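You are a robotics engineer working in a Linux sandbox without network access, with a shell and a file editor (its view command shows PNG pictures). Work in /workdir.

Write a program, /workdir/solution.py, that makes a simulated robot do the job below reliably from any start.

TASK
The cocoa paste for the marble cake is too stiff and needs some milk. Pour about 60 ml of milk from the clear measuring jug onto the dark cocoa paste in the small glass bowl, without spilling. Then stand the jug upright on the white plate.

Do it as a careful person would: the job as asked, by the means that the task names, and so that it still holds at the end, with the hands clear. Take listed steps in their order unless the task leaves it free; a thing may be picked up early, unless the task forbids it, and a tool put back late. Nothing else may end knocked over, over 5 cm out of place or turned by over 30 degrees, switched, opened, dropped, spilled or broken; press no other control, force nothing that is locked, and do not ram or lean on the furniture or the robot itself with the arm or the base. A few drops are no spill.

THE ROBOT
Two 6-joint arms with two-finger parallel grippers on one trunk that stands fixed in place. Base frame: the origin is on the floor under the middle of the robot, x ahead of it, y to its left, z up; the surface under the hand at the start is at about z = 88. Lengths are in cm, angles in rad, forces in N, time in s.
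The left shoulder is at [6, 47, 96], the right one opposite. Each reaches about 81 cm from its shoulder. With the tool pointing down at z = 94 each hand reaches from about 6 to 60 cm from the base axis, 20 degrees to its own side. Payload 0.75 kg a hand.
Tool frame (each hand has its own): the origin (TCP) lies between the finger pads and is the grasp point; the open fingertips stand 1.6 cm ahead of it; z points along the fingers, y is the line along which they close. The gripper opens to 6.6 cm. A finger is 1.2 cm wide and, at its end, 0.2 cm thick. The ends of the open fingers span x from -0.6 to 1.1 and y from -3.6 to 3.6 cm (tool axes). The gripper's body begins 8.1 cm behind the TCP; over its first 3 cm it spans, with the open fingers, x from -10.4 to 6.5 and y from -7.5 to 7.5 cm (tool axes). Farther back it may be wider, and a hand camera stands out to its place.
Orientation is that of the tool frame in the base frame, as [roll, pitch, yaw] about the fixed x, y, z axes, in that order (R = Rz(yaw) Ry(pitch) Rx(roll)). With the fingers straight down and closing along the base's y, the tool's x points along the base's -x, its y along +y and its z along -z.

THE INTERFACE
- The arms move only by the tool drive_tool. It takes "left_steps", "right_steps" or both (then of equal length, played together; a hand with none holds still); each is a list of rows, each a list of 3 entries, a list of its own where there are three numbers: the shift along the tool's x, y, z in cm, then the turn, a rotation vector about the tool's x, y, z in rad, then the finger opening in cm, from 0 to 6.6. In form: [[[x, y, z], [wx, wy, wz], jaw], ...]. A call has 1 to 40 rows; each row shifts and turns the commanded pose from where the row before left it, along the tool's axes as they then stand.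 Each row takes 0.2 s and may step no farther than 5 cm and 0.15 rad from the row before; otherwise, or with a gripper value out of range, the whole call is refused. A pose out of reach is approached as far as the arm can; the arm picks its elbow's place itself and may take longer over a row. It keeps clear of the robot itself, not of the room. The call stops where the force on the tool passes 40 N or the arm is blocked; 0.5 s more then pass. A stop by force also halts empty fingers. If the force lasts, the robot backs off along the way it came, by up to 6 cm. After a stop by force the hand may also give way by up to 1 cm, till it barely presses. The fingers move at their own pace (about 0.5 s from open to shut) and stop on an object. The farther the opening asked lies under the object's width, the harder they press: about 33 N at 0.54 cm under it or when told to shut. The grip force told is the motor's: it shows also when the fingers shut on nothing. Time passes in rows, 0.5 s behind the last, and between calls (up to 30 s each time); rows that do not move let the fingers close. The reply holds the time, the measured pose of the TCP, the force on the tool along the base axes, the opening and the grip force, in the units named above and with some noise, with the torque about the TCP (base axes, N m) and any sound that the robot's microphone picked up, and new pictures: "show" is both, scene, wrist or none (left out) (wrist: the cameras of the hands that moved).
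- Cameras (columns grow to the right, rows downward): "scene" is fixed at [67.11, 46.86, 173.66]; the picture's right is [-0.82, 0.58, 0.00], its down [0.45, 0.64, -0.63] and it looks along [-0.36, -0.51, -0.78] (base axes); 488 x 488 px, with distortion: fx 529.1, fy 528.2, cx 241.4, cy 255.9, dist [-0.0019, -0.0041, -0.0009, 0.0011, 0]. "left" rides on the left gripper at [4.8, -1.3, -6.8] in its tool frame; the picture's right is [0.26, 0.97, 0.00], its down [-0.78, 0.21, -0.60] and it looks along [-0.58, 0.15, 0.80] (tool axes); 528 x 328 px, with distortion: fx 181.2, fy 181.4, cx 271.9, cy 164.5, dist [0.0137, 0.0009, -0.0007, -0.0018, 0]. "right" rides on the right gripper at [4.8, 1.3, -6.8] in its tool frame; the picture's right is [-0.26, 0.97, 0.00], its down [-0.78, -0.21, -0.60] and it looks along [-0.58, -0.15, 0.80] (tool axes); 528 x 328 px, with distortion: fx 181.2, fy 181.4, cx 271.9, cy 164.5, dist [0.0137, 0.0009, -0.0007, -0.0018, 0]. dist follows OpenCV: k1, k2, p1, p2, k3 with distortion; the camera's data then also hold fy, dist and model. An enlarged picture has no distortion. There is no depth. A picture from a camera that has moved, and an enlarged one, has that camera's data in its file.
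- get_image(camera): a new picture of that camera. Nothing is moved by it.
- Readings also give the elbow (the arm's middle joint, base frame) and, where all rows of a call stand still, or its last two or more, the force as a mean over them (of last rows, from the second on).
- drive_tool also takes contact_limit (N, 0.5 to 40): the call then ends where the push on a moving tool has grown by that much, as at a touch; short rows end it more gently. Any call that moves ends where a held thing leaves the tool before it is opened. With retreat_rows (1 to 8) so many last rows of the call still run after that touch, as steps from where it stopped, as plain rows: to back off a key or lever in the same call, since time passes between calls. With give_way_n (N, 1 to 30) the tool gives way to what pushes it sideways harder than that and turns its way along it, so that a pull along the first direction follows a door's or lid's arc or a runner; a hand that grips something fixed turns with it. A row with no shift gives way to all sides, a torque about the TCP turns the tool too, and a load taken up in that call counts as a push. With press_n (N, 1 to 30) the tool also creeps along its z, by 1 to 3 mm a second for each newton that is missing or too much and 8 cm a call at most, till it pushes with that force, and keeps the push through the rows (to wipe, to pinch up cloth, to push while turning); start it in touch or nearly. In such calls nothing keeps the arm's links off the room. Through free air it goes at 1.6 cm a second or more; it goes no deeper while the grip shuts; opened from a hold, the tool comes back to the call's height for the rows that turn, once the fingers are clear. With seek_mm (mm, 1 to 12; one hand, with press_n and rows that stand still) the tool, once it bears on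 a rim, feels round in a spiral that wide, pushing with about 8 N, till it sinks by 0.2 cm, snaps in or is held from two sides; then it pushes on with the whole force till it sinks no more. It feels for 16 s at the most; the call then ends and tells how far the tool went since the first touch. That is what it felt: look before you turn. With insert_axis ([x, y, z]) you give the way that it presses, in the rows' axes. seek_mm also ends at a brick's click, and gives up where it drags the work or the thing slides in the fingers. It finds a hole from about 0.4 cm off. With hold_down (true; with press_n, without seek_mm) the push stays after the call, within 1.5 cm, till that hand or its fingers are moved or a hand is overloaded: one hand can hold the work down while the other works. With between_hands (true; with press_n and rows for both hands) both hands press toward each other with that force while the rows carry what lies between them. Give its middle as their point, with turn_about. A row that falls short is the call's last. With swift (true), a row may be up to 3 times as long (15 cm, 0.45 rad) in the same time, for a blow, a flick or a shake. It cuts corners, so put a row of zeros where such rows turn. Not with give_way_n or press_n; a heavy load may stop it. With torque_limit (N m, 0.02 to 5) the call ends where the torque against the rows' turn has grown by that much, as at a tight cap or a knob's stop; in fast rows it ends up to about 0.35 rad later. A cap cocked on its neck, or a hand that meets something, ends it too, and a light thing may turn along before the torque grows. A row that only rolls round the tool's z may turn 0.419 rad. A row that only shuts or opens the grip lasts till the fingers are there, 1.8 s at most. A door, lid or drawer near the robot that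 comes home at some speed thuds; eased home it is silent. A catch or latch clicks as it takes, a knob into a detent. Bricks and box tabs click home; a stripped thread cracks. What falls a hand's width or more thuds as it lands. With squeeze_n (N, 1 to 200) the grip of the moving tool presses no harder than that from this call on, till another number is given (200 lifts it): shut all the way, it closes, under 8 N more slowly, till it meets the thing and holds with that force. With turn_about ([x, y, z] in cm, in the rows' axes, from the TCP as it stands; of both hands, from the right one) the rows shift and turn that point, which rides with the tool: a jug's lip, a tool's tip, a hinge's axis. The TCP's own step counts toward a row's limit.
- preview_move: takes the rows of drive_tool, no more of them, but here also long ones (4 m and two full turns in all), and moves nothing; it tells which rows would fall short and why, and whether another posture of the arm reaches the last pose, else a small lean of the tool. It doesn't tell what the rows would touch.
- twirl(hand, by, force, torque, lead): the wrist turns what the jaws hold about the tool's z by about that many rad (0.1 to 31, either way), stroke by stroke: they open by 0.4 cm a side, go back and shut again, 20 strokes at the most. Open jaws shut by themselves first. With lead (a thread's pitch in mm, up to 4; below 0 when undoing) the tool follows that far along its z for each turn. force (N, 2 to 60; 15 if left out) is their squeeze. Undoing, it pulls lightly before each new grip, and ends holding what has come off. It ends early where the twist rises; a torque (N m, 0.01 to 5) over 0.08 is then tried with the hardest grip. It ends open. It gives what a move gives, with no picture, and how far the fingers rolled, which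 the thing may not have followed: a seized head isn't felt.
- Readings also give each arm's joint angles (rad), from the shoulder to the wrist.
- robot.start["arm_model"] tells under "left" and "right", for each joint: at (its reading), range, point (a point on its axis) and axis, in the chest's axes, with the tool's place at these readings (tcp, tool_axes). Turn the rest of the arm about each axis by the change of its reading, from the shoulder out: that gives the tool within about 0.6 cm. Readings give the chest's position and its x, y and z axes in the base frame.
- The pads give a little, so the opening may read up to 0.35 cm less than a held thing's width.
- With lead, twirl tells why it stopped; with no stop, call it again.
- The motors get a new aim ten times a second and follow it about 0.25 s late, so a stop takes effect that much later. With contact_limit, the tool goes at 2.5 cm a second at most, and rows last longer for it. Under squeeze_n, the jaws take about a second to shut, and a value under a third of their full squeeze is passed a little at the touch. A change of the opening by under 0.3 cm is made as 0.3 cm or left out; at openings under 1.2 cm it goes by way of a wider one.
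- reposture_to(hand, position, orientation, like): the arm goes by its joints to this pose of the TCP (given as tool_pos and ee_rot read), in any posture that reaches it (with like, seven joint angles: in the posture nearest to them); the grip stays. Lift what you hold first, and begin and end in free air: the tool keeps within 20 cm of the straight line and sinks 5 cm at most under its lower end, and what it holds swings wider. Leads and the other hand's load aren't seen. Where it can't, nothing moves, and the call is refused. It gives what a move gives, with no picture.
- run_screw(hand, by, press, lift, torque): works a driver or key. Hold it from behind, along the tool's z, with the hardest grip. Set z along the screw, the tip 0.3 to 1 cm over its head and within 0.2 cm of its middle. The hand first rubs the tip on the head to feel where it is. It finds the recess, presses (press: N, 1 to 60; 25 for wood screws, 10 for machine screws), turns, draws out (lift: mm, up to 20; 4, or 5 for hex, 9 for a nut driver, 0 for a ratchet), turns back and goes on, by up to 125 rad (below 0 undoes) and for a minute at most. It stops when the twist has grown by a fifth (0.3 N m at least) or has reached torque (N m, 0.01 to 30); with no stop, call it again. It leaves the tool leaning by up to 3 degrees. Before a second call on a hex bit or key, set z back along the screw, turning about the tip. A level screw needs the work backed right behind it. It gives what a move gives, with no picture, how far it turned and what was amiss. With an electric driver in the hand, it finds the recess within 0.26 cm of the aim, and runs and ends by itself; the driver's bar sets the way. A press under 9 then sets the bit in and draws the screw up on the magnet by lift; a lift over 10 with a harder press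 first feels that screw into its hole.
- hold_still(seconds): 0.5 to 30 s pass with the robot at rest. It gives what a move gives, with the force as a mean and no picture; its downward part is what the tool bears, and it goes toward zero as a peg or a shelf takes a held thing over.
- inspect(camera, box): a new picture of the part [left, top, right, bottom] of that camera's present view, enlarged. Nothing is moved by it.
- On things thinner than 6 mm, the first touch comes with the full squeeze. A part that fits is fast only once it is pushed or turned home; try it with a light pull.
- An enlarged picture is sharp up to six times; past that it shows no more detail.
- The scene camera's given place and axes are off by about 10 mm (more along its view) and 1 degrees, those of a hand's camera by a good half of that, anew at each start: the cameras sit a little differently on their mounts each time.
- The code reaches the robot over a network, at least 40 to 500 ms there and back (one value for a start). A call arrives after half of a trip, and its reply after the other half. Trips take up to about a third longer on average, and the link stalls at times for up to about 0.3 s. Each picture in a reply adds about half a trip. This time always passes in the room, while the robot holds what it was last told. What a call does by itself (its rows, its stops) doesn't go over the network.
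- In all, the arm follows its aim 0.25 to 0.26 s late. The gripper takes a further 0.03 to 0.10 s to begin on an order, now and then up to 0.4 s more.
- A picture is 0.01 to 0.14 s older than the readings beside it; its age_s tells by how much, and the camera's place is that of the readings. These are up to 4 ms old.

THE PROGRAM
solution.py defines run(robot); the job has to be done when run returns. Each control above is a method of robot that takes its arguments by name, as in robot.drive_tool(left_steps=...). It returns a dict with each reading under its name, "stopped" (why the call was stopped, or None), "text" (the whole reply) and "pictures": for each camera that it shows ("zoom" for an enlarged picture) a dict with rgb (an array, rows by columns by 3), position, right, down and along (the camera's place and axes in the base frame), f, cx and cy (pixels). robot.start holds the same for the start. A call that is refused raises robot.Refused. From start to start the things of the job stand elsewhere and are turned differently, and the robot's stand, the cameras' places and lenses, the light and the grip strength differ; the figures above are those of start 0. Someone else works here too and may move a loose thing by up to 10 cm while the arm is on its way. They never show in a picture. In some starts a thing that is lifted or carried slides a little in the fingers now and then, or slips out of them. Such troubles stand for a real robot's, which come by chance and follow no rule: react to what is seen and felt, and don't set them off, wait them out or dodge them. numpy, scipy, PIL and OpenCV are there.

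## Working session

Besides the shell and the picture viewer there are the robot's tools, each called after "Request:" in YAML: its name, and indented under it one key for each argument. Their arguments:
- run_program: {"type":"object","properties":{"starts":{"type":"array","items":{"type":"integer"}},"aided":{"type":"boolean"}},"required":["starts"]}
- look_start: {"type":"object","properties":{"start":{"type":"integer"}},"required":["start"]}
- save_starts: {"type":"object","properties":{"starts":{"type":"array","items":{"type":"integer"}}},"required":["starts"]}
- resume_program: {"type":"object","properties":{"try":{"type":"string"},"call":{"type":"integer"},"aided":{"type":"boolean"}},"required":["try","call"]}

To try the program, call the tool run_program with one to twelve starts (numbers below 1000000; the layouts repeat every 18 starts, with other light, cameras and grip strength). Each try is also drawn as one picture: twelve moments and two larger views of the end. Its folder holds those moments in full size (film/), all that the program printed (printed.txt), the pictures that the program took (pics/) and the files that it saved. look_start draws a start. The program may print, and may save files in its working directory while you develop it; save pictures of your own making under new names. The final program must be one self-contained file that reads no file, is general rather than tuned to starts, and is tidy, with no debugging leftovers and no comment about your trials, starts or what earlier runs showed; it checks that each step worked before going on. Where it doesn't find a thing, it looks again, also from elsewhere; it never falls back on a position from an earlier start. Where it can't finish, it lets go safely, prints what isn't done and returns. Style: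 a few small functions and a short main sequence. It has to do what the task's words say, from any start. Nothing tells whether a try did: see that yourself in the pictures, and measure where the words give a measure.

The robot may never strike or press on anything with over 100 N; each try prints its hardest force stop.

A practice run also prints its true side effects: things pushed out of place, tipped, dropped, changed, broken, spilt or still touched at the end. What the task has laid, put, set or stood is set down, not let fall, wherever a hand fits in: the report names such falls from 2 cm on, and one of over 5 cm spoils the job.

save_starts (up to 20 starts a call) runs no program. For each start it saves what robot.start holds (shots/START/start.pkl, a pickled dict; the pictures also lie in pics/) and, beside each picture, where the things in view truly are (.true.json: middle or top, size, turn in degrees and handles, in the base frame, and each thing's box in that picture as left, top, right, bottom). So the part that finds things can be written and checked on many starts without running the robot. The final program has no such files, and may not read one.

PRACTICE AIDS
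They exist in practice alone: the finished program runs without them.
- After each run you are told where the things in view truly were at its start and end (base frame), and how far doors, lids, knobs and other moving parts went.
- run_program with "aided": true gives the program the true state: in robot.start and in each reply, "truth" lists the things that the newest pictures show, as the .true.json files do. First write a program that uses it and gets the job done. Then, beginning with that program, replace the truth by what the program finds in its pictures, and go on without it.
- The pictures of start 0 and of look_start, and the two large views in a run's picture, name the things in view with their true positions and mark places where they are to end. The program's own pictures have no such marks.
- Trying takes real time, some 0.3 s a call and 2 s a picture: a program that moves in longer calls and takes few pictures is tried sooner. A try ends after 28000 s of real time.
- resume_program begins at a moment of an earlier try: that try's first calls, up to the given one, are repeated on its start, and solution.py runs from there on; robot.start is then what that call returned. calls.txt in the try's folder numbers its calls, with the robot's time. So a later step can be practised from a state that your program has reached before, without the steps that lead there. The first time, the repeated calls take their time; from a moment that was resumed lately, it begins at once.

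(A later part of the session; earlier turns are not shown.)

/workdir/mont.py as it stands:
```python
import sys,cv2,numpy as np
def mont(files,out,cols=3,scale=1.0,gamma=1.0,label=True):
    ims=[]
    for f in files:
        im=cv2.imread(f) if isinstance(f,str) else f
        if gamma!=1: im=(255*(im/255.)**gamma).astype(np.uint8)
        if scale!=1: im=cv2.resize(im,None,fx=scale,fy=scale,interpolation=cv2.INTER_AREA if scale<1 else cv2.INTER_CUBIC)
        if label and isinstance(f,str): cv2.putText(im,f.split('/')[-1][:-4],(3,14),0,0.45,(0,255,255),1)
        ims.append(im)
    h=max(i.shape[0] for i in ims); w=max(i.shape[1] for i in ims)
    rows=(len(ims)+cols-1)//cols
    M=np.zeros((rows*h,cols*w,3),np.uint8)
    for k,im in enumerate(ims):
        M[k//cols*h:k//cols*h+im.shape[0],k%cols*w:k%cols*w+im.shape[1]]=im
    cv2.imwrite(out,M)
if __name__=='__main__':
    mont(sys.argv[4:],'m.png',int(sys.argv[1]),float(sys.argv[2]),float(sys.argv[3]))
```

View /workdir/runs/046_start70018/film.png

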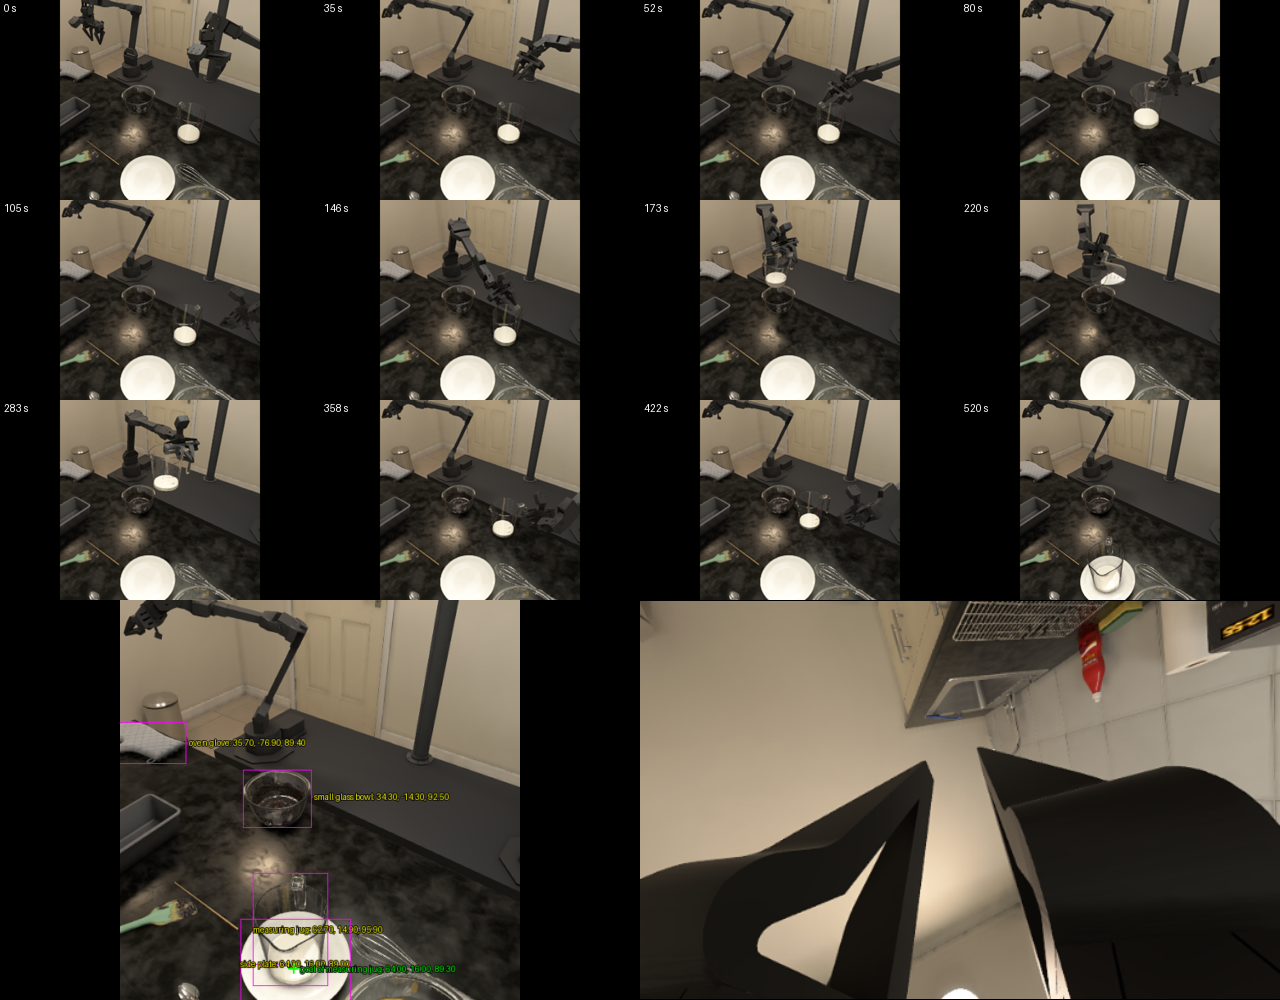

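View /workdir/ends.png

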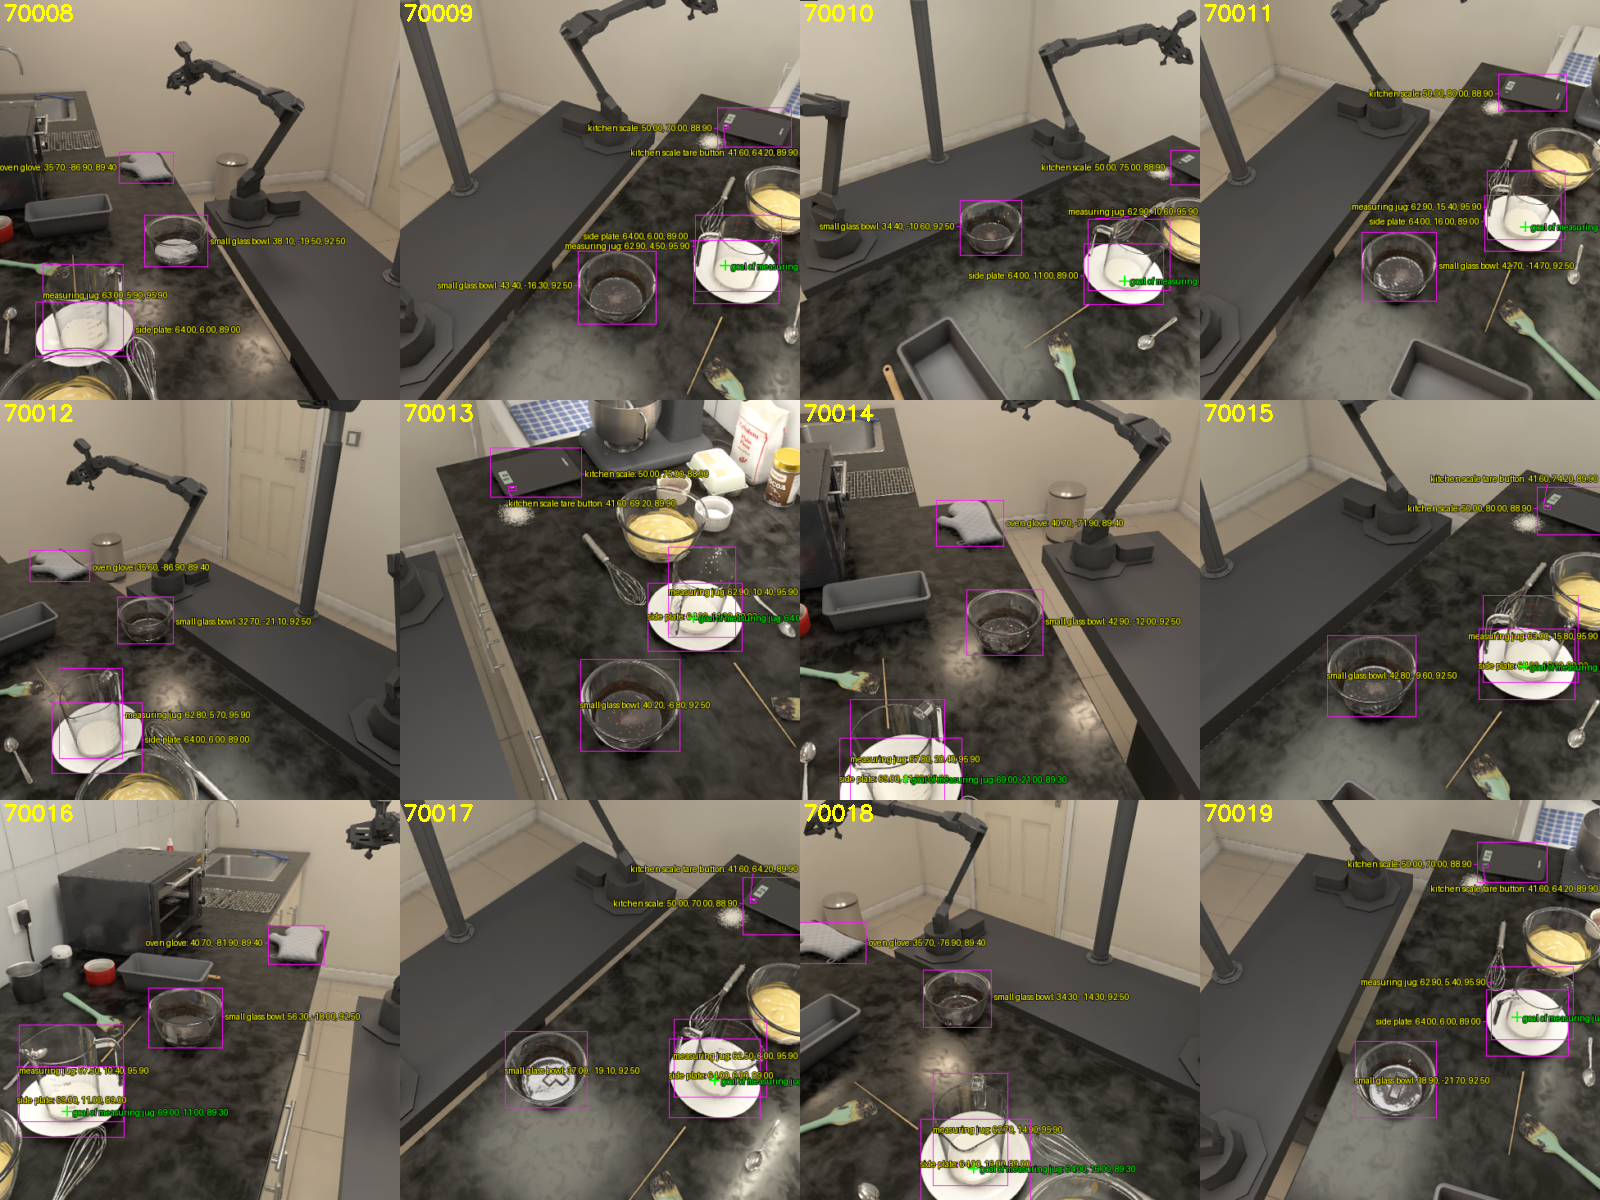

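```bash
cd /workdir && p=runs/046_start70018/pics; python3 mont.py 3 0.8 0.9 $p/217_zoom.png $p/221_zoom.png $p/226_zoom.png $p/277_zoom.png $p/279_zoom.png $p/293_zoom.png; cmp solution.py runs/046_start70018/solution.py && cmp solution.py runs/045_start5016/solution.py && echo same; grep -h "Poured" runs/04[56]*/printed.txt | sort | uniq -c; grep -c "slid" runs/04[56]*/printed.txt | grep -v ":0"; grep -n "import\|#" solution.py
```

```text
same
      2 Poured 57 ml.
      3 Poured 58 ml.
      2 Poured 59 ml.
      4 Poured 60 ml.
      5 Poured 61 ml.
      4 Poured 62 ml.
      1 Poured 63 ml.
      2 Poured 64 ml.
      1 Poured 67 ml.
runs/045_start5026/printed.txt:1
runs/045_start5027/printed.txt:1
runs/046_start70010/printed.txt:1
runs/046_start70012/printed.txt:1
runs/046_start70018/printed.txt:1
6:from collections import namedtuple
7:from contextlib import suppress
8:from itertools import product
10:import cv2
11:import numpy as np
12:from numpy import radians as rad
13:from numpy.linalg import inv, norm
14:from scipy.optimize import brentq
15:from scipy.spatial.transform import Rotation
49:# ---------------------------------------------------------------- poses and kinematics
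176:# ---------------------------------------------------------------- planning
396:# ---------------------------------------------------------------- fitting outlines to pictures
524:# ---------------------------------------------------------------- the things' outlines
608:# ---------------------------------------------------------------- finding the things
751:# ---------------------------------------------------------------- moving an arm
833:# ---------------------------------------------------------------- the job
869:    # looking
952:    # taking the jug and setting it down
1074:    # pouring
```

View /workdir/m.png

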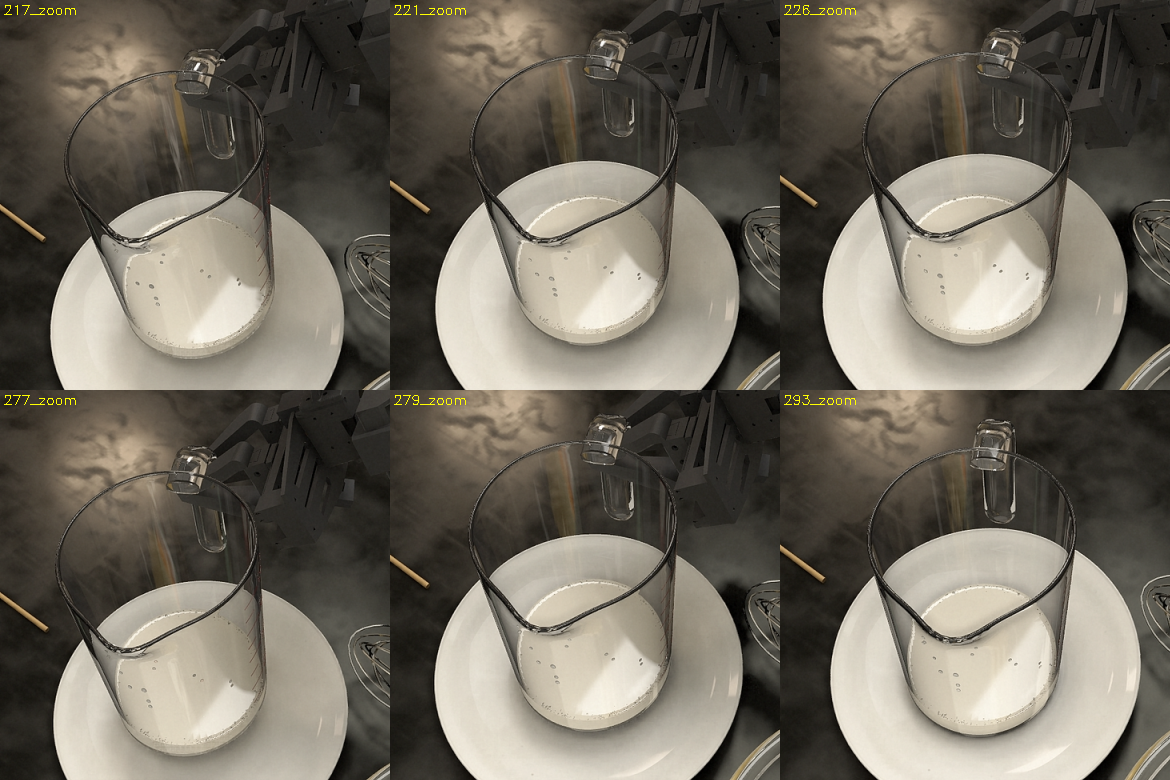

